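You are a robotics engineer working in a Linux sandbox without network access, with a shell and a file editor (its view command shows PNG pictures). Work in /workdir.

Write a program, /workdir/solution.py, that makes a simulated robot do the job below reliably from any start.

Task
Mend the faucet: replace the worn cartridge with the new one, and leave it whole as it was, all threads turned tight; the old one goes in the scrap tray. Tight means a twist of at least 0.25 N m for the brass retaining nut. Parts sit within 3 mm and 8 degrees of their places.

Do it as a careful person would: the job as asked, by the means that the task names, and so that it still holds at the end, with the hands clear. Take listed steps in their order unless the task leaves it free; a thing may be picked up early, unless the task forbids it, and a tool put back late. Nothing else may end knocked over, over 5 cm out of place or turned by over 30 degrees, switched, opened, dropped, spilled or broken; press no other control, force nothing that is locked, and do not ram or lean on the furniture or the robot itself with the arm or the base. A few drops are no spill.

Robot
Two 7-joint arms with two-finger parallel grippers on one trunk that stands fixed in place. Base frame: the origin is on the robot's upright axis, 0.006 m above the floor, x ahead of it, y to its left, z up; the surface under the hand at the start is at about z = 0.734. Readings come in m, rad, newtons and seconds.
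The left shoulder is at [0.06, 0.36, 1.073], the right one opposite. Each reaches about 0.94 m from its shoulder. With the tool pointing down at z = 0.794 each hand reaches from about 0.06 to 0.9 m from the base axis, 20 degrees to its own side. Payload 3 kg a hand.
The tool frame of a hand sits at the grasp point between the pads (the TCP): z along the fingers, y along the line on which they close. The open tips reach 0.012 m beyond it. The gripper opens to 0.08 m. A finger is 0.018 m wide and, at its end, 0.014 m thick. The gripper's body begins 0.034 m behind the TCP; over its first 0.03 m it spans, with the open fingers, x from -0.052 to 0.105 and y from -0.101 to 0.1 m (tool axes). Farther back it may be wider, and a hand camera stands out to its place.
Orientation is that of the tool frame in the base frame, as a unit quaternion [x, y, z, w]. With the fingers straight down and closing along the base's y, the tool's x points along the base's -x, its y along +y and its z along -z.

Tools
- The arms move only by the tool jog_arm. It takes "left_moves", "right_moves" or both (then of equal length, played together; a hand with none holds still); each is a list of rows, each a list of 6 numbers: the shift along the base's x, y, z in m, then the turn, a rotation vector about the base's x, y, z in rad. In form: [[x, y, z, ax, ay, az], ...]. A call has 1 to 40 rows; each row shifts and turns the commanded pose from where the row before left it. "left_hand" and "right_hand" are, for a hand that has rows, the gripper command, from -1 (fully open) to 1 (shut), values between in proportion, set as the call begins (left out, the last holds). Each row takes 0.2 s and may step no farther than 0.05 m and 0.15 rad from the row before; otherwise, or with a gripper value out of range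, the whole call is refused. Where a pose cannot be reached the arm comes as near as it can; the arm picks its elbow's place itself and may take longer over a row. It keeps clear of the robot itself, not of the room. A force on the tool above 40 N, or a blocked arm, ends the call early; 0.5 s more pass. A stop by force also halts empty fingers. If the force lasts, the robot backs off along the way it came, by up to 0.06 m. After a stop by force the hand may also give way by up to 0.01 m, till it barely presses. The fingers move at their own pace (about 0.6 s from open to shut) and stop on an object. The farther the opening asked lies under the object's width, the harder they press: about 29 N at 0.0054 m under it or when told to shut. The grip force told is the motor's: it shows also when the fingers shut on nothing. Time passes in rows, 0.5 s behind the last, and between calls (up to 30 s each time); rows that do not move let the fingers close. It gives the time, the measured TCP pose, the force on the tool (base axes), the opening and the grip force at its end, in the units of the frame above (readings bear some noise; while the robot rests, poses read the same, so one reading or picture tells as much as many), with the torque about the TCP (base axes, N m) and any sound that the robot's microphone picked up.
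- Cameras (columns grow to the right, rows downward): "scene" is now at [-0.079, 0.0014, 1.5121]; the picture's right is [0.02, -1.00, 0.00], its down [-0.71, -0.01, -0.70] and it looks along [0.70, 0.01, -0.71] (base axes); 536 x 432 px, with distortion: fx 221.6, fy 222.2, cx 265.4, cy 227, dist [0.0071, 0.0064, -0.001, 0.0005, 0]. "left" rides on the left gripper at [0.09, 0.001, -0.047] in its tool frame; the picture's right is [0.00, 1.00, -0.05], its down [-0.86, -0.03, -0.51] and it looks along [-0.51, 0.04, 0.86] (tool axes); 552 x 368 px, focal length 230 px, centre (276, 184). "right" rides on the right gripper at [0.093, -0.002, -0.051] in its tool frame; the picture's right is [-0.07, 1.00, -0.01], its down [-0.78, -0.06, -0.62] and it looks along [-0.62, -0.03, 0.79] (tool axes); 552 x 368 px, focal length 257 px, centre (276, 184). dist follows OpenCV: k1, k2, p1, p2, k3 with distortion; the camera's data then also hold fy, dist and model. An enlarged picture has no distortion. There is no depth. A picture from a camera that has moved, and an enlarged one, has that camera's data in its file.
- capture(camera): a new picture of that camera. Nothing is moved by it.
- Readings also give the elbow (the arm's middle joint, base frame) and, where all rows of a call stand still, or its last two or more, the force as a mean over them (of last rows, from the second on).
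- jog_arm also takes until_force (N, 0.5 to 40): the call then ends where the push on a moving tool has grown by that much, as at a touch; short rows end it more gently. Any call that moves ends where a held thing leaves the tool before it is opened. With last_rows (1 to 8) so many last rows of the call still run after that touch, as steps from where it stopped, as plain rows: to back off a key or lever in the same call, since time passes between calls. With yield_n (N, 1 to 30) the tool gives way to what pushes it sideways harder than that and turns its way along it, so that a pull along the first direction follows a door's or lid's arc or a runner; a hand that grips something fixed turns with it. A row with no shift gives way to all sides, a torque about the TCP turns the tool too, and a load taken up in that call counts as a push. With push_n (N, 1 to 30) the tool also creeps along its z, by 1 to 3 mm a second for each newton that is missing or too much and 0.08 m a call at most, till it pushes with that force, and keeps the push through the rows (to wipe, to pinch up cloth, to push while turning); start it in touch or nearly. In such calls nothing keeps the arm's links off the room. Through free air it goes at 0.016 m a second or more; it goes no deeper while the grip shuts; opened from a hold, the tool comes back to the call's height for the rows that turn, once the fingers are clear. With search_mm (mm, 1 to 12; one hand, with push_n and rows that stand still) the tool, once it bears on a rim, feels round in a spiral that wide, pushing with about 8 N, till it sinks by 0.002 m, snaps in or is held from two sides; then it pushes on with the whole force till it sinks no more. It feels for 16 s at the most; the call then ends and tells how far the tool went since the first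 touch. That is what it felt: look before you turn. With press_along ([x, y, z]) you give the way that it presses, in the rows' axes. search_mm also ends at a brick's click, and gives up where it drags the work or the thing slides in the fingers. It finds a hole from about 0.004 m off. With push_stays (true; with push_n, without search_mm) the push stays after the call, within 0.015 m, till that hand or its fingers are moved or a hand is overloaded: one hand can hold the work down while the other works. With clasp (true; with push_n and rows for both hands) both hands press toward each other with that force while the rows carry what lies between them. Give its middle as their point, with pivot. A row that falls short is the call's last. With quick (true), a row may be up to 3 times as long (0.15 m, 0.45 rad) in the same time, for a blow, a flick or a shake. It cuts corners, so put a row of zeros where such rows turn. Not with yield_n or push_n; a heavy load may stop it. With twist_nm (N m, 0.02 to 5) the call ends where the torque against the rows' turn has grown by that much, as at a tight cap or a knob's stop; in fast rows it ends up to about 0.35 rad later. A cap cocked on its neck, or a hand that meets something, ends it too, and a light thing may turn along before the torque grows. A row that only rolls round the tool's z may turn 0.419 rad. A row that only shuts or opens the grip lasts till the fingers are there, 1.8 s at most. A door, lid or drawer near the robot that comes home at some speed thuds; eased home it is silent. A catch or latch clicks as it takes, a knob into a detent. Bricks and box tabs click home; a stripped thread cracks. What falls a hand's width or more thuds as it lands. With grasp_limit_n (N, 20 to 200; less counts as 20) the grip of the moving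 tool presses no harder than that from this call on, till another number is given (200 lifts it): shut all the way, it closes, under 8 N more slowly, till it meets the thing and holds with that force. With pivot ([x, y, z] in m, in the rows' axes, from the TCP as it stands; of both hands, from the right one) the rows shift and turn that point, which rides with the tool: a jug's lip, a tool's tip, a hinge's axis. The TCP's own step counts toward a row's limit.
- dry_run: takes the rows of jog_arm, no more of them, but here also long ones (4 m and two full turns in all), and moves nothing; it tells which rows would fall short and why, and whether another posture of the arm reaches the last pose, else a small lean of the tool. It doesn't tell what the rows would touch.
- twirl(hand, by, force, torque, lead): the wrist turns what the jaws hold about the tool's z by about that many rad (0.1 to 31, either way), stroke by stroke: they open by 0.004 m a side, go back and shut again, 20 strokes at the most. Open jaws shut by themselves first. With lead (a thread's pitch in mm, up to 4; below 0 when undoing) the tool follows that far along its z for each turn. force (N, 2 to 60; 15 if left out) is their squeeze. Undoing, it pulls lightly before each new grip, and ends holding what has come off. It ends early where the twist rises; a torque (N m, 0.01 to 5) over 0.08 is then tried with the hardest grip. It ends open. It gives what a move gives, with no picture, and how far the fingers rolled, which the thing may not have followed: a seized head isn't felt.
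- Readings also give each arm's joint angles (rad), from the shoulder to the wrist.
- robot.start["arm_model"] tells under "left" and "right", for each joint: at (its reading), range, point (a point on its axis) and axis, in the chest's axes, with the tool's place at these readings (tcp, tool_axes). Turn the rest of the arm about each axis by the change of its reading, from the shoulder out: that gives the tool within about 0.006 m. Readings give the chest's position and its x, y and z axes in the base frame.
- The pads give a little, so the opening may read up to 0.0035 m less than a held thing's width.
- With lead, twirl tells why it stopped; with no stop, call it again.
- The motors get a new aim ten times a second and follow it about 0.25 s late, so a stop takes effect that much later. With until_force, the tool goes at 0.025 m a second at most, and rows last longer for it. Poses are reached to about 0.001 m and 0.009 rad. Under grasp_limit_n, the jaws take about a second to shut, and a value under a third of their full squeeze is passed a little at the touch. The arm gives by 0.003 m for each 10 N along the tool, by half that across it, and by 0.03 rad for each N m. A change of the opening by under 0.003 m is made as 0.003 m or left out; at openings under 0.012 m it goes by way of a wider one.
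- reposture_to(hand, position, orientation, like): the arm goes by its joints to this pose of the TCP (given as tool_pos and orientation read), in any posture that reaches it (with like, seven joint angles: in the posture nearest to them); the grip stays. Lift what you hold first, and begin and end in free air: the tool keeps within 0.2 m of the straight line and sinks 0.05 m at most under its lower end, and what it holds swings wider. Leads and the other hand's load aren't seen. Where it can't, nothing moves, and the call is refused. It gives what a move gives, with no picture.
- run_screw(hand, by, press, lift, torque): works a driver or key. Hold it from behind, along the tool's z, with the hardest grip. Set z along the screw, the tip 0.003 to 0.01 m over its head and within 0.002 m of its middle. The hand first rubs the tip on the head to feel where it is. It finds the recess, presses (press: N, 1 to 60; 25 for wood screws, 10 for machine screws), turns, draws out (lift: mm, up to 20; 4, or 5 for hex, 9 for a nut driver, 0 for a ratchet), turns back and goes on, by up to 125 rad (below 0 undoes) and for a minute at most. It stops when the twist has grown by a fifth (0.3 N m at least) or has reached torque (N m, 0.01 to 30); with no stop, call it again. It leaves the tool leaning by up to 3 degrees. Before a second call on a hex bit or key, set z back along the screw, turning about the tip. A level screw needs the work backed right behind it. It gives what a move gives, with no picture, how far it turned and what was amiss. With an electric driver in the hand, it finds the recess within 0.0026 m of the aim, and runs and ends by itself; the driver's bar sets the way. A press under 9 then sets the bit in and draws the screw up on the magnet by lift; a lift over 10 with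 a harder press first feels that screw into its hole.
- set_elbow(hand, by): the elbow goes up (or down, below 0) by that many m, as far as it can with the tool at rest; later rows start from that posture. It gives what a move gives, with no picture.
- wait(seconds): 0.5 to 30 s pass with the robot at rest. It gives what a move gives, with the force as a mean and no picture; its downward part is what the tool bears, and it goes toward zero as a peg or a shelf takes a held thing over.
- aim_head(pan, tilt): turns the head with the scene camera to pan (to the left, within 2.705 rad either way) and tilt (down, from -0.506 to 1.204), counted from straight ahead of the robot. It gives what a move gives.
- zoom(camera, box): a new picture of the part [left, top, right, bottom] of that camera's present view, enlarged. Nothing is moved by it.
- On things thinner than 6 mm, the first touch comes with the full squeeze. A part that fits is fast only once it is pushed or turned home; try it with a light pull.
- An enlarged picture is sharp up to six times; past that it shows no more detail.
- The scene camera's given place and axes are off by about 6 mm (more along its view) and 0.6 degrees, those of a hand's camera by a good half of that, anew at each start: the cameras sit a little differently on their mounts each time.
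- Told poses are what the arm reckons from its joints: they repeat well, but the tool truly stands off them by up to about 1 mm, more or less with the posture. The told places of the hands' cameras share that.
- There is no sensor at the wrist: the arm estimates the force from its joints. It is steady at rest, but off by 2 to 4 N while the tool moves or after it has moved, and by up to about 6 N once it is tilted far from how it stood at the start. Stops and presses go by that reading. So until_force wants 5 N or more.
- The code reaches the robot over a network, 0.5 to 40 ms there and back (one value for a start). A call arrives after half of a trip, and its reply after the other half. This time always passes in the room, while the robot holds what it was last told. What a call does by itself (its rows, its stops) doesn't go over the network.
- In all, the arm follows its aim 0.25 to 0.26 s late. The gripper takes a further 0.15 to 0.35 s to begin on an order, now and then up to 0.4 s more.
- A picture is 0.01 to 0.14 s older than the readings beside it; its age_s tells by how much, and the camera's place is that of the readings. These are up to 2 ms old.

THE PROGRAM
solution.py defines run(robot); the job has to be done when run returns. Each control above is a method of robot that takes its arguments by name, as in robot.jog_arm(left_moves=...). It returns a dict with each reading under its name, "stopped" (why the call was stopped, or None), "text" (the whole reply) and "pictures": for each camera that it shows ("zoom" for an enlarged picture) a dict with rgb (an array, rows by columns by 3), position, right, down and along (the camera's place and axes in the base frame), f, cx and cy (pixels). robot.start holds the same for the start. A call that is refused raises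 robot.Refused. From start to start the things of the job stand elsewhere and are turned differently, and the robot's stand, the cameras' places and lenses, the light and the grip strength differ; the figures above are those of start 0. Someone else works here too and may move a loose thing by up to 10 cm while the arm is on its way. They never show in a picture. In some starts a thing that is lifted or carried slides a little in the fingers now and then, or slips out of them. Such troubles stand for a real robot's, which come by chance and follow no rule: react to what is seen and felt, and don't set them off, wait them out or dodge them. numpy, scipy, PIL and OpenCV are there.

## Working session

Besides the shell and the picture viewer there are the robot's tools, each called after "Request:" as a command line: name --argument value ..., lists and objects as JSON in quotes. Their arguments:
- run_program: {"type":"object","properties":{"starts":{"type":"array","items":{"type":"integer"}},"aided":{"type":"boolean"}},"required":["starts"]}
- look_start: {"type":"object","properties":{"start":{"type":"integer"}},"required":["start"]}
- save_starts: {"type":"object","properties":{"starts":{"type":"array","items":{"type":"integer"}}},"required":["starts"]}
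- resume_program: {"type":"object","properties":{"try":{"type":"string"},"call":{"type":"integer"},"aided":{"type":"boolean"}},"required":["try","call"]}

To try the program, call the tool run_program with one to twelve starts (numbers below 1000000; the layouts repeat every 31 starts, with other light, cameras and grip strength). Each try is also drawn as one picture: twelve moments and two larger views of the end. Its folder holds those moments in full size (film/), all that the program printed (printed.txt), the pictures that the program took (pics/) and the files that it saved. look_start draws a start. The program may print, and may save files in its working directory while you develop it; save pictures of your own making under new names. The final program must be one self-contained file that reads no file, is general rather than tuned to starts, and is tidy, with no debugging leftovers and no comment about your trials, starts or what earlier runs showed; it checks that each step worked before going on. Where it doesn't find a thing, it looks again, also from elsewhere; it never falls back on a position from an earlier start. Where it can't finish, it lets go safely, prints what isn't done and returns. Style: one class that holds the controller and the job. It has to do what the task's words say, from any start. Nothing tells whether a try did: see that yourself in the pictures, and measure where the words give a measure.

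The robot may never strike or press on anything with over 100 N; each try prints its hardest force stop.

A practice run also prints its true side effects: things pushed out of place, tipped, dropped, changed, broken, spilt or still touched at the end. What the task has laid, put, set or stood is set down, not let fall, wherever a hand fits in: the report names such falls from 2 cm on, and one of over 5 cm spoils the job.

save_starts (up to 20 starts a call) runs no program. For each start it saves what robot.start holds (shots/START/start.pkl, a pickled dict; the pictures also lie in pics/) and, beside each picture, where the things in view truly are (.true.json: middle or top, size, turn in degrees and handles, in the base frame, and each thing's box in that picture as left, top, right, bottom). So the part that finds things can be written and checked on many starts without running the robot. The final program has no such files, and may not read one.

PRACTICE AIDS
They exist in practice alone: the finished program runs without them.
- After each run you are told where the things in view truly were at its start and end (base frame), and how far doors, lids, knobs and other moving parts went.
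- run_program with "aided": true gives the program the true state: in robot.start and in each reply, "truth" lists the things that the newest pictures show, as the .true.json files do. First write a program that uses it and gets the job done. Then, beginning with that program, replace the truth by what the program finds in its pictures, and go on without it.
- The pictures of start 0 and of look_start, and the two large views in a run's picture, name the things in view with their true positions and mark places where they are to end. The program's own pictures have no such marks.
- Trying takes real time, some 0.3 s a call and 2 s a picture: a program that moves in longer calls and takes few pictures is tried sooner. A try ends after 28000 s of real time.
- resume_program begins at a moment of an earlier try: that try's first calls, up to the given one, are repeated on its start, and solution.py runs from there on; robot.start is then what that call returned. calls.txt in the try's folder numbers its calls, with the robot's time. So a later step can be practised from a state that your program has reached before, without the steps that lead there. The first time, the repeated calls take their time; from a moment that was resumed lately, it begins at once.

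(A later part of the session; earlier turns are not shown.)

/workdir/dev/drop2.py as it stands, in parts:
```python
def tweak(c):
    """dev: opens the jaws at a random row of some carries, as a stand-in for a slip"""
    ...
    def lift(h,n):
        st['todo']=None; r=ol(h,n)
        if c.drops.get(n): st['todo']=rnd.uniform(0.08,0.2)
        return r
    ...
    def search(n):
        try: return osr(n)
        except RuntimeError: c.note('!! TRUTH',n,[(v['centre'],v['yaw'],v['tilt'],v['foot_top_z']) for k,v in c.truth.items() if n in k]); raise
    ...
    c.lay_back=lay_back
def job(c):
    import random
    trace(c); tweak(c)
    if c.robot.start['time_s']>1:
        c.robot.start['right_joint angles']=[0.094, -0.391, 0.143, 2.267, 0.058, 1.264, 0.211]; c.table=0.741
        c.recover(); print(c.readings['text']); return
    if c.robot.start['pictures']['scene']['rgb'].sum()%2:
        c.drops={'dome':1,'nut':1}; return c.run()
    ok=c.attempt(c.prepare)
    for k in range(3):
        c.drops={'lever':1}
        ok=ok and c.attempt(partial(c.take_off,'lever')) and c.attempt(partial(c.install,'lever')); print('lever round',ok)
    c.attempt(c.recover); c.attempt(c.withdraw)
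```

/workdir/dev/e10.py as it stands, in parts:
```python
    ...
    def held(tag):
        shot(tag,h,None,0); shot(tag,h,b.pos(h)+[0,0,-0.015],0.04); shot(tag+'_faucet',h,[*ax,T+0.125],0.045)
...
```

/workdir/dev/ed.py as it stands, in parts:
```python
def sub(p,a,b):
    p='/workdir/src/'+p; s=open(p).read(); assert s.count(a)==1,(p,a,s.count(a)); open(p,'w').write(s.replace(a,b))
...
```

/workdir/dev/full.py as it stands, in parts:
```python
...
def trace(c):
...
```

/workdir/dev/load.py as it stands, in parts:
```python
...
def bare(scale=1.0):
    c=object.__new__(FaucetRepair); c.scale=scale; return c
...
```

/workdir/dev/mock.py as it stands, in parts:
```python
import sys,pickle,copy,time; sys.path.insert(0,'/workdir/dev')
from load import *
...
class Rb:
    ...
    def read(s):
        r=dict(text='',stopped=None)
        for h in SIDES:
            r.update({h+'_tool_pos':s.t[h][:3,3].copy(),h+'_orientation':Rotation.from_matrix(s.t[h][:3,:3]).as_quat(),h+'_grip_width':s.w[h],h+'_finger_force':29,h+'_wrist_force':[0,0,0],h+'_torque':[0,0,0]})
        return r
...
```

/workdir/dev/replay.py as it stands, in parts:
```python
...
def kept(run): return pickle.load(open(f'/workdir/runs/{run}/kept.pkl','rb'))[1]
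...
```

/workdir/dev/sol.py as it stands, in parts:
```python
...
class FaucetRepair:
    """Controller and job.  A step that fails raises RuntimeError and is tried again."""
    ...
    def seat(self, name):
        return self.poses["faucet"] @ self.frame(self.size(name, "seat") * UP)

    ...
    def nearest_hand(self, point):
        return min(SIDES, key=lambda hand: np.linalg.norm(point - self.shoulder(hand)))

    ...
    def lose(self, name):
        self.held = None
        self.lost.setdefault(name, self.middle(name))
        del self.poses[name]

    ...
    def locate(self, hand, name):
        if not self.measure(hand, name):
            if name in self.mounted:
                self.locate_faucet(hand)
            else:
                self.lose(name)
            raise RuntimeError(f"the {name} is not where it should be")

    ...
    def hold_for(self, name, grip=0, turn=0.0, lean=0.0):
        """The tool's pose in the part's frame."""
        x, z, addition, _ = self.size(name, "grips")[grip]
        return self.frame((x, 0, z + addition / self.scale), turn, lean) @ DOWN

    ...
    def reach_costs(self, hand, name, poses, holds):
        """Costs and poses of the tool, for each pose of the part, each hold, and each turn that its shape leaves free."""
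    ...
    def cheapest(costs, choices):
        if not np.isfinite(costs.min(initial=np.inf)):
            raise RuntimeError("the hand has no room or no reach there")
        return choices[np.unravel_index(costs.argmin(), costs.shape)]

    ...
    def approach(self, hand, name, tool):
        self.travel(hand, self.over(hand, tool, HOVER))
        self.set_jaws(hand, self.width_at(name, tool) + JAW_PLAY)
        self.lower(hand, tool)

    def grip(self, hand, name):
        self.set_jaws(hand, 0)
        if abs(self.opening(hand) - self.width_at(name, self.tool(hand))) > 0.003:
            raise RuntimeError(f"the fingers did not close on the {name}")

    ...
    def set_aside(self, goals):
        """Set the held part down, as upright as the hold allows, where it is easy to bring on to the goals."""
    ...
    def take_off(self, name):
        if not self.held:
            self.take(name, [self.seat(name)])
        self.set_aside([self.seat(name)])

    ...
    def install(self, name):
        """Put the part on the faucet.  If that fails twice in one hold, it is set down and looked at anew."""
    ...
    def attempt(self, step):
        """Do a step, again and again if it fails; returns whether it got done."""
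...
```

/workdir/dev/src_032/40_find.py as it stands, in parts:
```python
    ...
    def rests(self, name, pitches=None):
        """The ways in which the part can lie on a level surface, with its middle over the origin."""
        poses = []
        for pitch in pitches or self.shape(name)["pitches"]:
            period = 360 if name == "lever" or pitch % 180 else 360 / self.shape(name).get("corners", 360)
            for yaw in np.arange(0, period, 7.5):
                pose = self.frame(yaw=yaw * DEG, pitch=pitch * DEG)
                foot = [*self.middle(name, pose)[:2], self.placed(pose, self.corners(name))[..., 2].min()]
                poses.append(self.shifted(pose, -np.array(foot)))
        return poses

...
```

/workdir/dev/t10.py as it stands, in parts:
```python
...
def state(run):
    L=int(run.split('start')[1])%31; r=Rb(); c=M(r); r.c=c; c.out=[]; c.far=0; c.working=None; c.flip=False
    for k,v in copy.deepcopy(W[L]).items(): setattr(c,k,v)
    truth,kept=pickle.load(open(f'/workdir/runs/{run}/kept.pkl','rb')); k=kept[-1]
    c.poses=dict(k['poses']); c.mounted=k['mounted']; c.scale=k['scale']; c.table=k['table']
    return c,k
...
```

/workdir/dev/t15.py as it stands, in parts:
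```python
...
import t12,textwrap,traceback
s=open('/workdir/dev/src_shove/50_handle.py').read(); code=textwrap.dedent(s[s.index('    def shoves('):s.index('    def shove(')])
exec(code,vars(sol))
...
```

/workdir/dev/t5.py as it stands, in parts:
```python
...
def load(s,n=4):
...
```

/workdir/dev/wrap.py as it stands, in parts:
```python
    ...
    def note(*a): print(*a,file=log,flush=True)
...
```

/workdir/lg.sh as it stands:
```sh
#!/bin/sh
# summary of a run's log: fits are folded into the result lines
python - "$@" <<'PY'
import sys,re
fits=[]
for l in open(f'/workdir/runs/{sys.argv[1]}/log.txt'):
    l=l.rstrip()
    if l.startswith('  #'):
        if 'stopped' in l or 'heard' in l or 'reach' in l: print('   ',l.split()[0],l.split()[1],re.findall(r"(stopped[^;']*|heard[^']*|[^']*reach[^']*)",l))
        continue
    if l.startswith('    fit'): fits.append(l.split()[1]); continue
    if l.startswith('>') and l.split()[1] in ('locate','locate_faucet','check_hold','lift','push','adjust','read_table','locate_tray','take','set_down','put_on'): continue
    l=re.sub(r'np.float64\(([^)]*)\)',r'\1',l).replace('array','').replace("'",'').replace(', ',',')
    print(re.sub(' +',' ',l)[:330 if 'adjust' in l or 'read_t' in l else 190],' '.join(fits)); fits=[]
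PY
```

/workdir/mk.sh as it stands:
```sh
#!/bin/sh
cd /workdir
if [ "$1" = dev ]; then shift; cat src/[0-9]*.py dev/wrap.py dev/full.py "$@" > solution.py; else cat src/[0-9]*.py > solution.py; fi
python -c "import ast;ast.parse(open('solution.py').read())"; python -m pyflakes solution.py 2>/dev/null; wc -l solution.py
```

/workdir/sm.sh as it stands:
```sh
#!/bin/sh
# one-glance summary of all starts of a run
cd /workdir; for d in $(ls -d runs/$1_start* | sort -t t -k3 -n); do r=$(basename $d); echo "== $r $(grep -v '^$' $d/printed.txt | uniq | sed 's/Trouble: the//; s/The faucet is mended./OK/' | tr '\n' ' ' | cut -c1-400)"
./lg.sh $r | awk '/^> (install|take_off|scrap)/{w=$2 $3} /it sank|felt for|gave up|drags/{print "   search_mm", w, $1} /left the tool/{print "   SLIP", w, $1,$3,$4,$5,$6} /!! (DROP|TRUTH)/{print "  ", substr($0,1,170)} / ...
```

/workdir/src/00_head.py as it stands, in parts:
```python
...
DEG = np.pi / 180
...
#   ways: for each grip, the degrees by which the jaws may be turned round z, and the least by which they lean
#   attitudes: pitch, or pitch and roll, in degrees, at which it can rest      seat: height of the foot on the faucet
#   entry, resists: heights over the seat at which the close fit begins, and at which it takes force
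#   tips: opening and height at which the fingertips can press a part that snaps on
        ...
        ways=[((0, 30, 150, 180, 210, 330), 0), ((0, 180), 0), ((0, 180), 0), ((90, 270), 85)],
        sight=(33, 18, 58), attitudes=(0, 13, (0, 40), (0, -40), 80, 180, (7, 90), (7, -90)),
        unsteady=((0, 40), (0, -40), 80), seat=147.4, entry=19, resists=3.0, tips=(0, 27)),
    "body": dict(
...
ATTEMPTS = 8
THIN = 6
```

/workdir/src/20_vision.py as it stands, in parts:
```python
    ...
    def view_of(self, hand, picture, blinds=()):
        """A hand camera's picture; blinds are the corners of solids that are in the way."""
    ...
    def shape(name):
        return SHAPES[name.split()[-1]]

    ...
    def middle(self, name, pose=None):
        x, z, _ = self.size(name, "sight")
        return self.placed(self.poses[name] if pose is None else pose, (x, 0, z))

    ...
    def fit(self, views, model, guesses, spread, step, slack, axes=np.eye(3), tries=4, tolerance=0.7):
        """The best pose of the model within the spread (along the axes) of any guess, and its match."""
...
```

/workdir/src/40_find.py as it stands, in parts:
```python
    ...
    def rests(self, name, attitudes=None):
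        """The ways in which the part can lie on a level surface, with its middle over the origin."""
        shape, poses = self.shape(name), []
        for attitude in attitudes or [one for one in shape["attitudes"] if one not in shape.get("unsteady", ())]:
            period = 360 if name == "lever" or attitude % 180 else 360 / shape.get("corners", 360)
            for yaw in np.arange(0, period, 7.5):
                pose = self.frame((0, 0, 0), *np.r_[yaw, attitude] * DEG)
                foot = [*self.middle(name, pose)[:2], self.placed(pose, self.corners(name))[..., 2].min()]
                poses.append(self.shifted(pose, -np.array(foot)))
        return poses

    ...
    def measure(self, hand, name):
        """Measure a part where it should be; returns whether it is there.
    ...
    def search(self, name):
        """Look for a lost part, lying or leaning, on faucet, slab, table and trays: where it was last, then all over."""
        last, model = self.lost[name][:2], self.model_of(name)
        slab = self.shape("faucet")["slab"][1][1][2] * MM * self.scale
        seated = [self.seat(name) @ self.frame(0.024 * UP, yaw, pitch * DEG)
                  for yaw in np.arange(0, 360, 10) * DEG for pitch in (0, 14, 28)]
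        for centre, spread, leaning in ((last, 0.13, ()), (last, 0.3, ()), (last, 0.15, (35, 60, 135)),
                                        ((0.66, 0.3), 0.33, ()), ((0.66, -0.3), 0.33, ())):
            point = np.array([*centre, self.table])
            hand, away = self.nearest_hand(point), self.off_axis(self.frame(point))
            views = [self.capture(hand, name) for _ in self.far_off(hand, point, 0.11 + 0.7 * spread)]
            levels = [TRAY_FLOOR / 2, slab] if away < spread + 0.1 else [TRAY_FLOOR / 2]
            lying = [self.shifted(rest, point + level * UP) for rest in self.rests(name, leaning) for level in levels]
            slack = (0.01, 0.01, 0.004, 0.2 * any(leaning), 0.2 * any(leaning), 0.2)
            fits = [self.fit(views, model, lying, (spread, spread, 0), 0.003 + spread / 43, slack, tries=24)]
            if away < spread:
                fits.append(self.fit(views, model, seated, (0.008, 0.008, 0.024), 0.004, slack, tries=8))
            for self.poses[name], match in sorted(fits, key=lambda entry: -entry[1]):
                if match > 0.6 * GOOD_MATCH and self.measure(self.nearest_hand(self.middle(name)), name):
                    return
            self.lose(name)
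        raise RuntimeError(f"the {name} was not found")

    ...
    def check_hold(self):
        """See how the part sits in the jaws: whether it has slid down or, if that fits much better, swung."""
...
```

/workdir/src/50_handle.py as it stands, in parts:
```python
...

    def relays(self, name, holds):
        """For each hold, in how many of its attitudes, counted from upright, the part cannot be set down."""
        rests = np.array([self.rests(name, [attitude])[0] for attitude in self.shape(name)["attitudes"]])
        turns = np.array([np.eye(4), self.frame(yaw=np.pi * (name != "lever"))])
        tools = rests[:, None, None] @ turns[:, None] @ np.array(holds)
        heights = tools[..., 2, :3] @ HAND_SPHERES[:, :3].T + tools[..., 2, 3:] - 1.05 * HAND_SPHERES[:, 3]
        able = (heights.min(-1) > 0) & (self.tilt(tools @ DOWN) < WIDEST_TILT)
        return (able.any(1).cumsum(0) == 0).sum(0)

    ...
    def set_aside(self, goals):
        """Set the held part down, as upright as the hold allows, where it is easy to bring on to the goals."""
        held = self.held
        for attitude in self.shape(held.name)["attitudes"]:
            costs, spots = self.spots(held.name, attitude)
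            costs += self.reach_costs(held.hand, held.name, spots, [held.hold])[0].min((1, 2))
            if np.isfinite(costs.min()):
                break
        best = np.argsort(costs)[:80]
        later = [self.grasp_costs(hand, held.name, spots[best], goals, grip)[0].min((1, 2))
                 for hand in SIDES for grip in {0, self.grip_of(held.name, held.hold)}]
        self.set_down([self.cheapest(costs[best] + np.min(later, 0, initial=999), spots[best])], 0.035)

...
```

```bash
cd /workdir && cat > /tmp/e.py <<'EOF'
import sys; sys.path.insert(0,'/workdir/dev')
from ed import *
sub('00_head.py','''attitudes=(0, 13, (0, 40), (0, -40), 80, 180, (7, 90), (7, -90)),
        unsteady=((0, 40), (0, -40), 80), seat=147.4, entry=19, resists=3.0, tips=(0, 27)),''','''attitudes=(0, 13, 180), seat=147.4, entry=19, resists=3.0, tips=(0, 27),
        odd=(35, 160, (7, 90), (7, -90)), stands=(0, 13, (0, 40), (0, -40), 80, 180, (7, 90), (7, -90))),''')
sub('00_head.py','''#   attitudes: pitch, or pitch and roll, in degrees, at which it can rest      seat: height of the foot on the faucet
''','''#   attitudes, odd, stands: pitches (and rolls) in degrees at which it mostly rests, seldom rests, can be set down
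#   seat: height of the foot on the faucet
''')
sub('00_head.py','THIN = 6','THIN = 3')
sub('40_find.py','''        shape, poses = self.shape(name), []
        for attitude in attitudes or [one for one in shape["attitudes"] if one not in shape.get("unsteady", ())]:
            period = 360 if name == "lever" or attitude % 180 else 360 / shape.get("corners", 360)
''','''        poses = []
        for attitude in attitudes or self.shape(name)["attitudes"]:
            period = 360 if name == "lever" or attitude % 180 else 360 / self.shape(name).get("corners", 360)
''')
sub('40_find.py','''        for centre, spread, leaning in ((last, 0.13, ()), (last, 0.3, ()), (last, 0.15, (35, 60, 135)),
''','''        odd = self.shape(name).get("odd", (35, 60, 135))
        for centre, spread, leaning in ((last, 0.13, ()), (last, 0.3, ()), (last, 0.15 - 0.06 * (self.failures % 2), odd),
''')
sub('50_handle.py','for attitude in self.shape(name)["attitudes"]]','for attitude in self.stands(name)]')
sub('50_handle.py','for attitude in self.shape(held.name)["attitudes"]','for attitude in self.stands(held.name)')
sub('50_handle.py','''    def relays(self''','''    def stands(self, name):
        return self.shape(name).get("stands", self.shape(name)["attitudes"])

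    def relays(self''')
EOF
python /tmp/e.py; cat > dev/t31.py <<'EOF'
"""lever close-ups and in-hand views with and without thinning"""
from t10 import *
import gc
def job(run):
  out=[]; c,k=state(run); truth,kept=pickle.load(open(f'/workdir/runs/{run}/kept.pkl','rb')); name='lever'
  ks=[k for k in kept if k['kind']=='zoom' and k['args'][0]==name and k['by']=='measure'][:10]; hs=[k for k in kept if k['kind']=='zoom' and k['args'][0]==name and k['by']=='check_hold']; del kept
  def V(k):
    c.mounts[k['hand']]=k['mount']; v=c.view_of(k['hand'],k['picture']); v.clear=np.unpackbits(k['clear'])[:v.clear.size].reshape(v.clear.shape); return v
  ms=[]; c.fit=lambda *a,**k:(lambda r:(ms.append(round(r[1],2)),r)[1])(FaucetRepair.fit(c,*a,**k))
  def diff(r): return f"{r[0][1]}>{r[1][1]} {np.linalg.norm((r[0][0]-r[1][0])[:3,3])*1e3:.1f}/{Rotation.from_matrix(r[0][0][:3,:3]@r[1][0][:3,:3].T).magnitude()/DEG:.1f}"
  for a,b in zip(ks[::2],ks[1::2]):
    views=[V(a),V(b)]; r=[]
    for sol.THIN in (0.01,3):
        c.poses=dict(b['poses']); c.mounted=b['mounted']; it=iter(views); c.zoom=lambda *a:next(it); c.close_up=lambda *a:[0,0]; ms.clear()
        c.measure('left',name); r.append((c.poses[name],max(ms)))
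    out.append(diff(r))
  for k in hs:
    v=V(k); r=[]
    for sol.THIN in (0.01,3):
        c.poses=dict(k['poses']); c.mounted=k['mounted']; c.held=SimpleNamespace(**k['held']); c.tool=lambda h:k['tool']; c.zoom=lambda *a:v; ms.clear()
        FaucetRepair.check_hold(c); r.append((c.held.hold,max(ms)))
    out.append('H '+diff(r))
  return run+' '+' | '.join(out)
runs=[f.split('/')[-2] for f in sorted(glob.glob('/workdir/runs/032_start*/log.txt'))]
for o in Pool(2,maxtasksperchild=1).imap(job,runs): print(o,flush=True)
EOF
cd dev; OMP_NUM_THREADS=1 python t31.py
```

```text
032_start155 0.6>0.59 0.0/0.1 | 0.63>0.63 0.0/0.1 | 0.61>0.59 0.3/0.9 | H 0.62>0.6 0.0/0.1 | H 0.61>0.57 0.0/0.0
032_start156 0.62>0.63 0.0/0.0 | 0.64>0.63 0.0/0.1 | 0.62>0.61 0.0/0.2 | H 0.69>0.71 0.0/0.2 | H 0.61>0.61 0.0/0.1
032_start157 0.66>0.64 0.1/0.2 | 0.61>0.6 0.1/0.2 | 0.64>0.63 0.2/1.5 | H 0.7>0.72 0.0/0.3 | H 0.67>0.65 0.0/0.1
032_start159 0.69>0.68 0.1/0.0 | 0.73>0.73 0.0/0.1 | 0.69>0.67 0.1/0.0 | H 0.63>0.62 0.1/0.5 | H 0.66>0.64 0.0/0.1
032_start160 0.69>0.68 0.0/0.0 | 0.61>0.62 0.1/0.1 | 0.68>0.67 0.1/0.0 | H 0.7>0.7 0.0/0.0 | H 0.66>0.71 0.1/0.2
032_start162 0.62>0.61 0.1/0.0 | 0.59>0.57 0.2/0.1 | 0.62>0.6 0.1/0.1 | H 0.55>0.61 0.0/0.5 | H 0.55>0.62 0.7/0.8
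032_start163 0.57>0.56 0.0/0.1 | 0.65>0.66 0.0/0.0 | 0.71>0.72 0.0/0.0 | 0.63>0.66 0.1/0.0 | 0.74>0.75 0.1/0.0 | H 0.56>0.58 0.0/0.0
032_start165 0.61>0.6 0.0/0.1 | 0.69>0.69 0.1/0.5 | 0.61>0.61 0.3/0.9 | H 0.59>0.66 0.0/0.3 | H 0.5>0.52 0.0/0.2
032_start167 0.62>0.61 0.1/0.1 | 0.6>0.59 0.1/0.1 | 0.64>0.62 0.1/0.1 | H 0.6>0.6 0.2/0.1 | H 0.68>0.67 0.1/0.1
032_start168 0.63>0.62 0.0/0.0 | 0.6>0.6 0.0/0.0 | 0.64>0.63 0.0/0.1 | H 0.66>0.66 0.0/0.2 | H 0.56>0.53 0.0/1.9
032_start169 0.64>0.66 0.1/0.0 | 0.66>0.66 0.0/0.2 | 0.64>0.65 0.1/0.1 | H 0.53>0.59 0.0/0.3 | H 0.46>0.54 0.0/0.2
032_start170 0.67>0.66 0.1/0.1 | 0.65>0.65 0.0/0.2 | 0.68>0.67 0.0/0.2 | H 0.46>0.49 0.0/0.1 | H 0.48>0.55 0.0/0.1
```

```bash
cd /workdir && python - <<'EOF'
import sys; sys.path.insert(0,'/workdir/dev')
from ed import *
sub('00_head.py','THIN = 3\n','')
sub('20_vision.py','/ THIN)','/ 3)')
s=open('dev/drop2.py').read()
s=s[:s.index('def job(c):')]+'''def lay_on_side(c):
    n='lever'
    if n in c.mounted or (c.held and c.drops[n]): c.take_off(n)
    if c.held: return
    if n in c.lost: c.search(n)
    if c.poses[n][2,2]>-0.9 or c.failures>2: return
    hand=c.nearest_hand(c.middle(n)); c.locate(hand,n)
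    holds=[c.hold_for(n,3,t*DEG,l*DEG) for t in (90,270) for l in (130,140,-130,-140)]
    holds=[h for h,r in zip(holds,holds) if h[2,0]>0]
    c.approach(hand,n,c.cheapest(*c.reach_costs(hand,n,[c.poses[n]],holds))); c.grip(hand,n); c.lift(hand,n)
    c.stands=lambda n:((7,90),(7,-90))
    try: c.set_aside([c.seat(n)])
    finally: del c.stands
    c.note('!! DROP laid on side',c.n); c.lose(n)
def job(c):
    trace(c); tweak(c)
    otu=c.tip_upright
    def tip(h): c.note('!! DROP tip_upright',c.n); otu(h)
    c.tip_upright=tip
    ok=c.attempt(c.prepare)
    for k in range(3):
        c.drops={'lever':1}
        ok=ok and c.attempt(partial(lay_on_side,c)); c.drops={'lever':0}
        ok=ok and c.attempt(partial(c.fetch,'lever',[c.seat('lever')])) and c.attempt(lambda:(setattr(c,'failures',c.failures+1),c.install('lever'))); print('lever round',ok)
    c.attempt(c.recover); c.attempt(c.withdraw)
'''
open('dev/drop3.py','w').write(s)
EOF
cd dev; python - <<'EOF'
from load import *
c=bare()
for t in (90,270):
  for l in (130,-130):
    h=c.hold_for('lever',3,t*DEG,l*DEG); print(t,l,h[:3,0].round(2),h[:3,2].round(2))
EOF
cd ..; ./mk.sh dev dev/drop3.py
```

```text
90 130 [0.   0.64 0.77] [-0.   -0.77  0.64]
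90 -130 [ 0.    0.64 -0.77] [0.   0.77 0.64]
270 130 [-0.   -0.64  0.77] [0.   0.77 0.64]
270 -130 [-0.   -0.64 -0.77] [-0.   -0.77  0.64]
1582 solution.py
```

```bash
cd /workdir && sed -i 's/if h\[2,0\]>0/if h[2,0]<0/; s/(130,140,-130,-140)/(130,-130)/; s/lambda n:((7,90),(7,-90))/lambda n:((0,104),(0,-104))/' dev/drop3.py && ./mk.sh dev dev/drop3.py
```

```text
1582 solution.py
```

Request:
run_program --starts '[186,187,188,189,192,195,196,200]' --aided true

```text
start 186: the program ran to its end; ended at 573 s after 385 calls; force stops 0; side effects: none; picture: runs/033_start186/film.png
truly, at the start (base frame, m): kitchen faucet middle [0.631, 0.008, 0.794], turned -92.0 degrees; new cartridge middle [0.692, -0.226, 0.777], turned -162.0 degrees; dome cover middle [0.647, -0.014, 0.854], turned -92.0 degrees; faucet lever middle [0.629, 0.017, 0.895], turned -92.0 degrees; scrap tray top [0.623, 0.239, 0.738], turned -80.0 degrees; scrap tray middle [0.623, 0.239, 0.752], turned -80.0 degrees
truly, at the end (base frame, m): kitchen faucet middle [0.631, 0.008, 0.794], turned -92.0 degrees; new cartridge middle [0.692, -0.226, 0.777], turned -162.0 degrees; dome cover middle [0.647, -0.014, 0.854], turned -92.0 degrees; faucet lever middle [0.538, 0.101, 0.749], turned -105.0 degrees; worn cartridge middle [0.647, -0.014, 0.861], turned -92.0 degrees; scrap tray top [0.623, 0.239, 0.738], turned -80.0 degrees; red bumper box middle [0.512, -0.374, 0.746], turned -72.0 degrees

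start 187: the program ran to its end; ended at 568 s after 396 calls; force stops 0; side effects: fc lever was dropped, not set down; picture: runs/033_start187/film.png
truly, at the start (base frame, m): kitchen faucet middle [0.681, -0.136, 0.798], turned 69.0 degrees; new cartridge middle [0.797, 0.096, 0.782], turned -90.0 degrees; dome cover middle [0.673, -0.112, 0.854], turned 69.0 degrees; faucet lever middle [0.68, -0.144, 0.892], turned 69.0 degrees; scrap tray top [0.683, -0.355, 0.746], turned 86.0 degrees; scrap tray middle [0.683, -0.355, 0.759], turned 86.0 degrees; faucet leaflet middle [0.461, -0.099, 0.875], turned 73.0 degrees; white parts tray middle [0.806, 0.113, 0.751], turned 88.0 degrees
truly, at the end (base frame, m): kitchen faucet middle [0.68, -0.135, 0.798], turned 69.0 degrees; new cartridge middle [0.797, 0.096, 0.782], turned -90.0 degrees; dome cover middle [0.672, -0.111, 0.854], turned 69.0 degrees; faucet lever middle [0.68, -0.143, 0.892], turned 70.0 degrees; worn cartridge middle [0.672, -0.111, 0.861], turned 69.0 degrees; scrap tray top [0.683, -0.355, 0.746], turned 86.0 degrees

start 188: the program ran to its end; ended at 1194 s after 954 calls; force stops 0; side effects: none; picture: runs/033_start188/film.png
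truly, at the start (base frame, m): kitchen faucet middle [0.696, -0.032, 0.807], turned -96.0 degrees; new cartridge middle [0.577, -0.27, 0.79], turned 48.0 degrees; dome cover middle [0.711, -0.055, 0.867], turned -96.0 degrees; faucet lever middle [0.694, -0.023, 0.908], turned -96.0 degrees; scrap tray top [0.749, 0.193, 0.752], turned -97.0 degrees; red bumper box middle [0.395, -0.339, 0.761], turned -92.0 degrees; white parts tray middle [0.58, -0.252, 0.757], turned -128.0 degrees; scrap tray middle [0.749, 0.193, 0.764], turned -97.0 degrees
truly, at the end (base frame, m): kitchen faucet middle [0.696, -0.032, 0.807], turned -96.0 degrees; new cartridge middle [0.577, -0.27, 0.79], turned 48.0 degrees; dome cover middle [0.711, -0.055, 0.867], turned -96.0 degrees; faucet lever middle [0.693, -0.024, 0.908], turned -95.0 degrees; scrap tray top [0.749, 0.193, 0.752], turned -97.0 degrees

start 189: the program ran to its end; ended at 954 s after 594 calls; force stops 0; side effects: none; picture: runs/033_start189/film.png
truly, at the start (base frame, m): kitchen faucet middle [0.701, -0.02, 0.791], turned -125.0 degrees; new cartridge middle [0.601, -0.248, 0.777], turned -49.0 degrees; dome cover middle [0.703, -0.045, 0.846], turned -125.0 degrees; faucet lever middle [0.703, -0.012, 0.882], turned -125.0 degrees; scrap tray top [0.615, 0.222, 0.742], turned -107.0 degrees; white parts tray middle [0.578, -0.235, 0.747], turned -107.0 degrees; red bumper box middle [0.429, -0.361, 0.751], turned -81.0 degrees; scrap tray middle [0.615, 0.222, 0.756], turned -107.0 degrees
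truly, at the end (base frame, m): kitchen faucet middle [0.7, -0.02, 0.791], turned -125.0 degrees; new cartridge middle [0.601, -0.248, 0.777], turned -49.0 degrees; dome cover middle [0.702, -0.045, 0.846], turned -125.0 degrees; faucet lever middle [0.547, 0.005, 0.751], turned 179.0 degrees; worn cartridge middle [0.702, -0.045, 0.852], turned -125.0 degrees; scrap tray top [0.615, 0.222, 0.742], turned -107.0 degrees; red bumper box middle [0.429, -0.361, 0.751], turned -81.0 degrees

start 192: the program ran to its end; ended at 1190 s after 774 calls; force stops 0; side effects: fc lever was dropped, not set down; picture: runs/033_start192/film.png
truly, at the start (base frame, m): kitchen faucet middle [0.549, 0.062, 0.802], turned -83.0 degrees; new cartridge middle [0.664, -0.23, 0.785], turned -3.0 degrees; dome cover middle [0.569, 0.043, 0.862], turned -83.0 degrees; faucet lever middle [0.546, 0.07, 0.903], turned -83.0 degrees; scrap tray top [0.642, 0.288, 0.747], turned -80.0 degrees; scrap tray middle [0.642, 0.288, 0.761], turned -80.0 degrees; white parts tray middle [0.665, -0.205, 0.752], turned -95.0 degrees
truly, at the end (base frame, m): kitchen faucet middle [0.549, 0.062, 0.802], turned -83.0 degrees; new cartridge middle [0.664, -0.23, 0.785], turned -3.0 degrees; dome cover middle [0.569, 0.043, 0.862], turned -83.0 degrees; faucet lever middle [0.546, 0.07, 0.903], turned -83.0 degrees; worn cartridge middle [0.569, 0.043, 0.87], turned -83.0 degrees; scrap tray top [0.642, 0.288, 0.747], turned -80.0 degrees; red bumper box middle [0.41, -0.345, 0.755], turned -53.0 degrees

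start 195: the program ran to its end; ended at 860 s after 594 calls; force stops 0; side effects: none; picture: runs/033_start195/film.png
truly, at the start (base frame, m): kitchen faucet middle [0.639, 0.018, 0.799], turned -147.0 degrees; new cartridge middle [0.629, -0.228, 0.783], turned 151.0 degrees; dome cover middle [0.631, -0.008, 0.859], turned -147.0 degrees; faucet lever middle [0.645, 0.025, 0.899], turned -147.0 degrees; scrap tray top [0.709, 0.233, 0.745], turned -114.0 degrees; scrap tray middle [0.709, 0.233, 0.76], turned -114.0 degrees; white parts tray middle [0.615, -0.226, 0.75], turned -68.0 degrees; red bumper box middle [0.433, -0.368, 0.753], turned -82.0 degrees
truly, at the end (base frame, m): kitchen faucet middle [0.639, 0.018, 0.799], turned -147.0 degrees; new cartridge middle [0.629, -0.228, 0.783], turned 151.0 degrees; dome cover middle [0.63, -0.008, 0.859], turned -147.0 degrees; faucet lever middle [0.644, 0.024, 0.899], turned -147.0 degrees; worn cartridge middle [0.631, -0.008, 0.866], turned -147.0 degrees; scrap tray top [0.709, 0.233, 0.745], turned -114.0 degrees; red bumper box middle [0.433, -0.368, 0.753], turned -82.0 degrees

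start 196: the program ran to its end; ended at 984 s after 649 calls; force stops 0; side effects: fc lever was dropped, not set down; picture: runs/033_start196/film.png
truly, at the start (base frame, m): kitchen faucet middle [0.79, 0.05, 0.798], turned 81.0 degrees; new cartridge middle [0.84, 0.319, 0.782], turned 164.0 degrees; dome cover middle [0.777, 0.073, 0.858], turned 81.0 degrees; faucet lever middle [0.792, 0.041, 0.898], turned 81.0 degrees; scrap tray top [0.894, -0.242, 0.744], turned 125.0 degrees; faucet leaflet middle [0.523, 0.021, 0.872], turned 88.0 degrees
truly, at the end (base frame, m): kitchen faucet middle [0.79, 0.05, 0.798], turned 81.0 degrees; new cartridge middle [0.84, 0.319, 0.782], turned 164.0 degrees; dome cover middle [0.777, 0.073, 0.858], turned 81.0 degrees; faucet lever middle [0.791, 0.041, 0.898], turned 80.0 degrees; worn cartridge middle [0.777, 0.073, 0.865], turned 81.0 degrees; scrap tray top [0.894, -0.242, 0.744], turned 125.0 degrees

start 200: the program ran to its end; ended at 527 s after 395 calls; force stops 0; side effects: none; picture: runs/033_start200/film.png
truly, at the start (base frame, m): kitchen faucet middle [0.553, -0.021, 0.799], turned -59.0 degrees; new cartridge middle [0.701, -0.202, 0.783], turned 27.0 degrees; dome cover middle [0.578, -0.029, 0.858], turned -59.0 degrees; faucet lever middle [0.547, -0.015, 0.898], turned -59.0 degrees; scrap tray top [0.622, 0.245, 0.746], turned -75.0 degrees; scrap tray middle [0.622, 0.245, 0.759], turned -75.0 degrees; white parts tray middle [0.699, -0.179, 0.751], turned -98.0 degrees; red bumper box middle [0.541, -0.424, 0.754], turned -62.0 degrees
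truly, at the end (base frame, m): kitchen faucet middle [0.553, -0.021, 0.799], turned -59.0 degrees; new cartridge middle [0.701, -0.202, 0.783], turned 27.0 degrees; dome cover middle [0.578, -0.029, 0.858], turned -59.0 degrees; faucet lever middle [0.547, -0.015, 0.898], turned -58.0 degrees; scrap tray top [0.622, 0.245, 0.746], turned -75.0 degrees; red bumper box middle [0.541, -0.424, 0.754], turned -62.0 degrees
```

```bash
cd /workdir && ./sm.sh 033 | grep -v thud | cut -c1-250 | sed 's/(\[.*cpu/ cpu/' | cut -c1-230
```

```text
== 033_start186  lever DROP.  hand has no room or no reach there. lever round True  lever DROP.  hand has no room or no reach there. lever round False 
   !! DROP lever [526.4,-5.2,901.9] ypr [59.7,-0.1,0.1] height 0.168 off 0.122 
   < search (lever,[529.6,13.0,760.7] ypr [72.4,0.0,180.0], cpu 16.0 0.5 0.1 0.65 0.66 0.34 0.65
   !! DROP lay_back 180 
   !! DROP lever [565.4,-8.4,924.5] ypr [76.1,0.3,-0.1] height 0.19 off 0.083 
   < search (lever,[540.9,63.0,751.0] ypr [74.7,8.0,-89.6], cpu 51.2 0.28 0.18 0.18 0.34 0.15 0.21 0.31 0.17 0.12 0.11 0.11 0.1
== 033_start187  lever DROP. lever round True  lever DROP.  hand has no room or no reach there. lever round True  lever DROP. lever round True 
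   !! DROP lever [681.7,80.2,921.5] ypr [-114.7,0.1,0.1] height 0.178 off 0.192 
   < search (lever,[684.2,89.4,746.5] ypr [-110.4,13.0,0.0], cpu 14.1 0.57 0.7 0.69 0.34 0.68
   !! DROP lever [682.1,80.1,922.0] ypr [-114.9,-0.4,0.0] height 0.179 off 0.192 
   < search (lever,[684.9,51.4,767.7] ypr [-157.7,0.0,-180.0], cpu 13.9 0.62 0.67 0.69 0.35 0.69
   !! DROP lay_back 250 
   !! DROP lever [679.8,33.7,921.2] ypr [-105.8,-0.4,0.1] height 0.178 off 0.145 
   < search (lever,[673.5,50.3,743.6] ypr [-103.1,-2.9,-1.0], cpu 14.8 0.56 0.24 0.6 0.67 0.37 0.67
== 033_start188 lever round True  lever DROP.  hand has no room or no reach there. Trouble: no hand can bring the lever to its place.  fingers did not close on the lever.  lever is not where it should be. Trouble: no hand can brin
   !! DROP lever [529.9,-82.1,805.1] ypr [60.1,-0.3,-0.0] height 0.057 off 0.183 
   < search (lever,[608.8,-92.3,774.3] ypr [87.0,0.0,180.0], cpu 13.9 0.72 0.72 0.75 0.37 0.75
   < search (lever,[519.8,16.3,774.8] ypr [-19.7,0.0,180.0], cpu 14.4 0.66 0.72 0.74 0.35 0.74
   take_off[lever]     #747 957.7 ['stopped in row 13 (left hand): the force on the tool changed by as much as was asked']
   take_off[lever] !! Trouble: the left hand was stopped: stopped in row 13 (left hand): the force on the tool changed by as much as was as
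   !! DROP lay_back 801 
== 033_start189  lever DROP.  hand has no room or no reach there. lever round True  lever DROP.  hand has no room or no reach there. lever round True  lever DROP.  hand has no room or no reach there.  lever is not where it should 
   !! DROP lever [583.7,-32.2,892.8] ypr [60.1,0.1,0.2] height 0.154 off 0.12 
   < search (lever,[554.2,10.7,762.7] ypr [47.1,0.0,180.0], cpu 17.1 0.65 0.2 0.7 0.7 0.4 0.7
   !! DROP lay_back 144 
   !! DROP lever [532.5,-26.3,792.6] ypr [60.2,-0.1,-0.2] height 0.054 off 0.171 
   < search (lever,[515.7,19.2,762.9] ypr [56.9,0.0,180.0], cpu 14.1 0.66 0.74 0.74 0.41 0.74
   !! DROP lay_back 279 
   !! DROP lever [541.8,-28.2,813.3] ypr [59.7,-0.1,-0.2] height 0.074 off 0.161 
   < search (lever,[605.3,10.2,753.7] ypr [71.1,6.8,-88.7], cpu 54.3 0.29 0.25 0.22 0.27 0.41 0.38 0.25 0.31 0.31 0.22 0.35 0.2
   !! DROP tip_upright 489 
   < search (lever,[514.7,-4.5,754.4] ypr [-1.0,6.5,-90.4], cpu 55.6 0.36 0.26 0.32 0.24 0.28 0.34 0.29 0.24 0.28 0.27 0.29 0.21
   !! DROP tip_upright 581 
== 033_start192  lever DROP.  hand has no room or no reach there. lever round True  lever DROP. lever round True  lever DROP.  lever is not where it should be. lever round True 
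   !! DROP lever [574.1,-128.5,932.3] ypr [123.2,-0.2,-0.1] height 0.188 off 0.172 
   < search (lever,[580.4,-113.9,770.8] ypr [171.1,0.0,180.0], cpu 15.4 0.64 0.66 0.7 0.33 0.69
   !! DROP lay_back 170 
   !! DROP lever [572.7,-103.1,933.8] ypr [125.2,0.1,-0.0] height 0.19 off 0.146 
   < search (lever,[566.0,-108.7,745.4] ypr [126.3,-3.2,-1.7], cpu 15.4 0.51 0.18 0.48 0.62 0.33 0.62
   !! DROP lever [573.0,-104.1,934.1] ypr [124.1,-0.1,0.3] height 0.19 off 0.147 
   < search (lever,[596.1,-98.2,762.7] ypr [179.7,8.1,92.5], cpu 55.0 0.33 0.17 0.22 0.24 0.28 0.26 0.42 0.22 0.19 0.21 0.14 0.17
   !! DROP tip_upright 434 
   < search (lever,[485.9,-216.9,761.7] ypr [8.1,6.7,90.5], cpu 40.8 0.36 0.33 0.27 0.26 0.31 0.39 0.19 0.3 0.25 0.17 0.22 0.5
   !! DROP tip_upright 503 
   < search (lever,[485.1,-216.9,761.4] ypr [8.6,6.3,90.3], cpu 43.8 0.35 0.3 0.25 0.2 0.26 0.37 0.18 0.26 0.31 0.2 0.28 0.51 
   !! DROP tip_upright 578 
   < search (lever,[486.8,-219.5,761.5] ypr [12.2,7.3,90.2], cpu 45.5 0.4 0.26 0.33 0.19 0.25 0.41 0.23 0.27 0.33 0.25 0.28 0.
   !! DROP tip_upright 658 
   < search (lever,[493.3,-270.6,771.5] ypr [21.8,0.0,180.0], cpu 9.3 0.68 0.71 0.71 0.4 0.71
   !! DROP lay_back 712 
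== 033_start195  lever DROP.  hand has no room or no reach there. lever round True  lever DROP.  hand has no room or no reach there. lever round True  lever DROP.  hand has no room or no reach there. lever round True 
   !! DROP lever [523.7,84.5,861.8] ypr [60.1,-0.1,-0.3] height 0.121 off 0.142 
   < search (lever,[567.7,127.1,757.3] ypr [70.4,8.2,-91.3], cpu 51.1 0.27 0.22 0.24 0.24 0.27 0.28 0.16 0.23 0.38 0.26 0.35 0.53 
   !! DROP tip_upright 198 
   !! DROP lever [507.2,99.2,818.4] ypr [59.8,-0.4,0.0] height 0.078 off 0.163 
   < search (lever,[536.3,122.8,766.2] ypr [58.5,0.0,180.0], cpu 14.7 0.64 0.62 0.64 0.35 0.64
   !! DROP lay_back 360 
   !! DROP lever [547.4,63.5,927.1] ypr [60.0,-0.0,-0.2] height 0.186 off 0.11 
   < search (lever,[471.0,120.0,765.6] ypr [23.8,0.0,180.0], cpu 14.8 0.6 0.13 0.61 0.61 0.33 0.61
   !! DROP lay_back 533 
== 033_start196  lever DROP.  left hand was stopped: stopped in row 13 (left hand): the force on the tool changed by as much as was asked; the commanded pose now lies on the row's line, as far along as the tool got.  left hand was
   !! DROP lever [706.3,248.0,929.1] ypr [-60.3,0.0,-0.0] height 0.188 off 0.189 
   < search (lever,[671.9,206.1,769.2] ypr [-57.8,-11.0,-174.7], cpu 15.5 0.47 0.3 0.54 0.22 0.43
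   take_off[lever]     #108 185.0 ['stopped in row 13 (left hand): the force on the tool changed by as much as was asked']
   take_off[lever] !! Trouble: the left hand was stopped: stopped in row 13 (left hand): the force on the tool changed by as much as was as
   !! DROP laid on side 142 
   < search (lever,[733.1,437.2,758.0] ypr [-179.2,6.0,-85.9], cpu 41.7 0.38 0.23 0.26 0.19 0.27 0.27 0.19 0.2 0.23 0.24 0.44 0.38
   take_off[lever]     #188 319.6 ['stopped in row 12 (left hand): the force on the tool changed by as much as was asked']
   take_off[lever] !! Trouble: the left hand was stopped: stopped in row 12 (left hand): the force on the tool changed by as much as was as
   !! DROP tip_upright 218 
   < search (lever,[700.4,343.9,759.0] ypr [172.4,5.9,-89.5], cpu 44.0 0.28 0.2 0.21 0.21 0.3 0.33 0.11 0.2 0.27 0.2 0.24 0.46 0.
   !! DROP tip_upright 290 
   < search (lever,[699.6,343.3,758.4] ypr [170.6,5.9,-87.7], cpu 40.8 0.41 0.23 0.24 0.15 0.21 0.42 0.19 0.16 0.2 0.18 0.22 0.46
   !! DROP tip_upright 365 
   < search (lever,[690.8,292.2,767.8] ypr [157.1,1.7,179.7], cpu 9.7 0.61 0.55 0.64 0.3 0.64
   !! DROP lay_back 410 
   !! DROP lever [723.7,203.3,929.2] ypr [-61.3,-0.1,0.0] height 0.188 off 0.141 
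   < search (lever,[716.7,213.0,742.4] ypr [-56.5,-4.1,-3.8], cpu 15.2 0.51 0.18 0.48 0.61 0.35 0.61
   !! DROP lever [745.4,182.8,928.5] ypr [-99.5,0.3,-0.0] height 0.187 off 0.115 
   < search (lever,[738.2,207.2,742.1] ypr [-95.9,0.0,0.0], cpu 15.8 0.51 0.21 0.55 0.6 0.36 0.48
== 033_start200 lever round True  lever DROP.  hand has no room or no reach there. lever round True  lever DROP. lever round True 
   !! DROP lever [559.3,-204.2,889.2] ypr [119.9,0.0,-0.1] height 0.147 off 0.176 
   < search (lever,[504.8,-163.8,767.8] ypr [144.4,1.5,-179.8], cpu 14.2 0.62 0.64 0.72 0.32 0.72
   !! DROP lay_back 250 
   !! DROP lever [556.8,-229.0,851.5] ypr [119.9,0.0,-0.2] height 0.11 off 0.201 
   < search (lever,[545.0,-231.2,745.5] ypr [105.8,13.0,0.0], cpu 14.2 0.61 0.65 0.67 0.34 0.66
```

```bash
cd /workdir && ./lg.sh 033_start188 | grep -E "^(< lift|< locate \(lever|!! Tr)" | cut -c1-100 | sed -n 5,50p
```

```text
< locate (lever,[710.3,-54.2,893.7] ypr [119.3,0.0,0.0],over seat,-0.6,0.1,([0.694,-0.024,0.908],-95
< locate (lever,[709.8,-54.5,894.6] ypr [120.6,0.0,0.0],over seat,0.3,0.5,([0.694,-0.024,0.908],-95.
< lift (lever,[0.1,0.5,-16.9] ypr [-0.3,-0.1,0.2],0.0348) cpu 0.0 
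!! Trouble: the lever DROP. 
< locate (lever,[608.8,-92.3,775.0] ypr [87.0,0.0,180.0],over seat,-119.3,108.4,([0.61,-0.057,0.761]
!! Trouble: the hand has no room or no reach there. 
< locate (lever,[608.4,-92.2,775.2] ypr [88.5,0.0,180.0],over seat,-119.1,108.6,([0.61,-0.057,0.761]
!! Trouble: the hand has no room or no reach there. 
< locate (lever,[609.5,-92.8,775.3] ypr [88.4,0.0,180.0],over seat,-118.9,107.9,([0.61,-0.057,0.761]
< lift (lever,[1.1,-1.4,2.2] ypr [90.0,-0.2,-159.8],0.0345) cpu 0.0 
< locate (lever,[505.3,-55.8,774.5] ypr [0.2,0.0,180.0],over seat,-119.7,205.0,([0.541,-0.055,0.761]
< lift (lever,[-0.8,0.1,1.5] ypr [90.1,0.2,130.0],0.0345) cpu 0.0 
< locate (lever,[504.2,-56.7,774.9] ypr [0.7,0.0,180.0],over seat,-119.4,206.1,([0.539,-0.056,0.761]
< lift (lever,[-1.5,0.0,0.9] ypr [90.0,-0.2,129.8],0.0345) cpu 0.0 
< locate (lever,[503.6,-27.8,774.7] ypr [-0.1,0.0,180.0],over seat,-119.6,208.3,([0.539,-0.027,0.761
< lift (lever,[-0.8,0.7,1.6] ypr [90.1,0.1,130.1],0.0345) cpu 0.0 
!! Trouble: no hand can bring the lever to its place. 
< locate (lever,[503.2,-55.8,775.1] ypr [0.1,0.0,180.0],over seat,-119.1,207.1,([0.539,-0.055,0.761]
< lift (lever,[-1.3,0.8,1.5] ypr [90.3,-0.0,130.0],0.0345) cpu 0.0 
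< locate (lever,[503.4,-56.3,774.9] ypr [0.1,0.0,180.0],over seat,-119.3,206.8,([0.539,-0.056,0.761]
< lift (lever,[-1.2,0.6,1.6] ypr [90.0,-0.1,130.0],0.0345) cpu 0.0 
< locate (lever,[507.8,-55.7,775.0] ypr [0.1,0.0,180.0],over seat,-119.3,202.4,([0.543,-0.055,0.761]
< lift (lever,[-0.7,0.7,1.9] ypr [90.4,-0.2,130.2],0.0345) cpu 0.0 
< locate (lever,[502.5,-56.0,774.9] ypr [0.2,0.0,180.0],over seat,-119.4,207.7,([0.538,-0.055,0.761]
< lift (lever,[-1.7,0.4,1.1] ypr [90.3,0.3,130.2],0.0345) cpu 0.0 
!! Trouble: no hand can bring the lever to its place. 
< locate (lever,[503.3,-56.4,774.9] ypr [-0.1,0.0,180.0],over seat,-119.3,207.0,([0.539,-0.056,0.761
< lift (lever,[-1.6,0.5,1.5] ypr [90.0,0.2,130.1],0.0345) cpu 0.0 
< locate (lever,[503.5,-56.9,774.5] ypr [-0.2,0.0,180.0],over seat,-119.7,206.8,([0.539,-0.056,0.761
< lift (lever,[-1.0,0.1,1.3] ypr [90.4,0.4,129.9],0.0345) cpu 0.0 
< locate (lever,[504.5,-57.3,774.6] ypr [-0.4,0.0,180.0],over seat,-119.6,205.8,([0.54,-0.057,0.761]
< lift (lever,[-1.4,0.4,0.7] ypr [90.5,-0.2,130.1],0.0345) cpu 0.0 
< locate (lever,[503.2,-56.0,774.6] ypr [-0.1,0.0,180.0],over seat,-119.6,207.1,([0.539,-0.055,0.761
< lift (lever,[-0.6,1.2,1.6] ypr [90.5,-0.3,129.8],0.0345) cpu 0.0 
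!! Trouble: no hand can bring the lever to its place. 
< locate (lever,[502.5,-56.5,774.9] ypr [0.9,0.0,180.0],over seat,-119.3,207.7,([0.538,-0.055,0.761]
!! Trouble: the fingers did not close on the lever. 
!! Trouble: the lever is not where it should be. 0.06 0.09
< locate (lever,[519.8,16.4,774.8] ypr [-19.7,0.0,180.0],over seat,-119.5,203.1,([0.553,0.005,0.761]
< lift (lever,[-1.3,0.8,1.2] ypr [89.9,0.2,130.1],0.0345) cpu 0.0 
< locate (lever,[503.1,-57.2,774.4] ypr [0.0,0.0,180.0],over seat,-119.8,207.1,([0.539,-0.056,0.761]
< lift (lever,[-0.8,-0.3,1.2] ypr [90.0,-0.1,130.1],0.0345) cpu 0.0 
< locate (lever,[503.9,-55.4,774.6] ypr [0.3,0.0,180.0],over seat,-119.6,206.3,([0.539,-0.055,0.761]
< lift (lever,[-1.2,0.2,1.0] ypr [89.8,0.1,130.2],0.0345) cpu 0.0 
< locate (lever,[504.0,-55.9,774.7] ypr [0.2,0.0,180.0],over seat,-119.5,206.3,([0.54,-0.055,0.761],
< lift (lever,[-1.2,0.3,1.0] ypr [89.8,0.1,130.3],0.0345) cpu 0.0 
```

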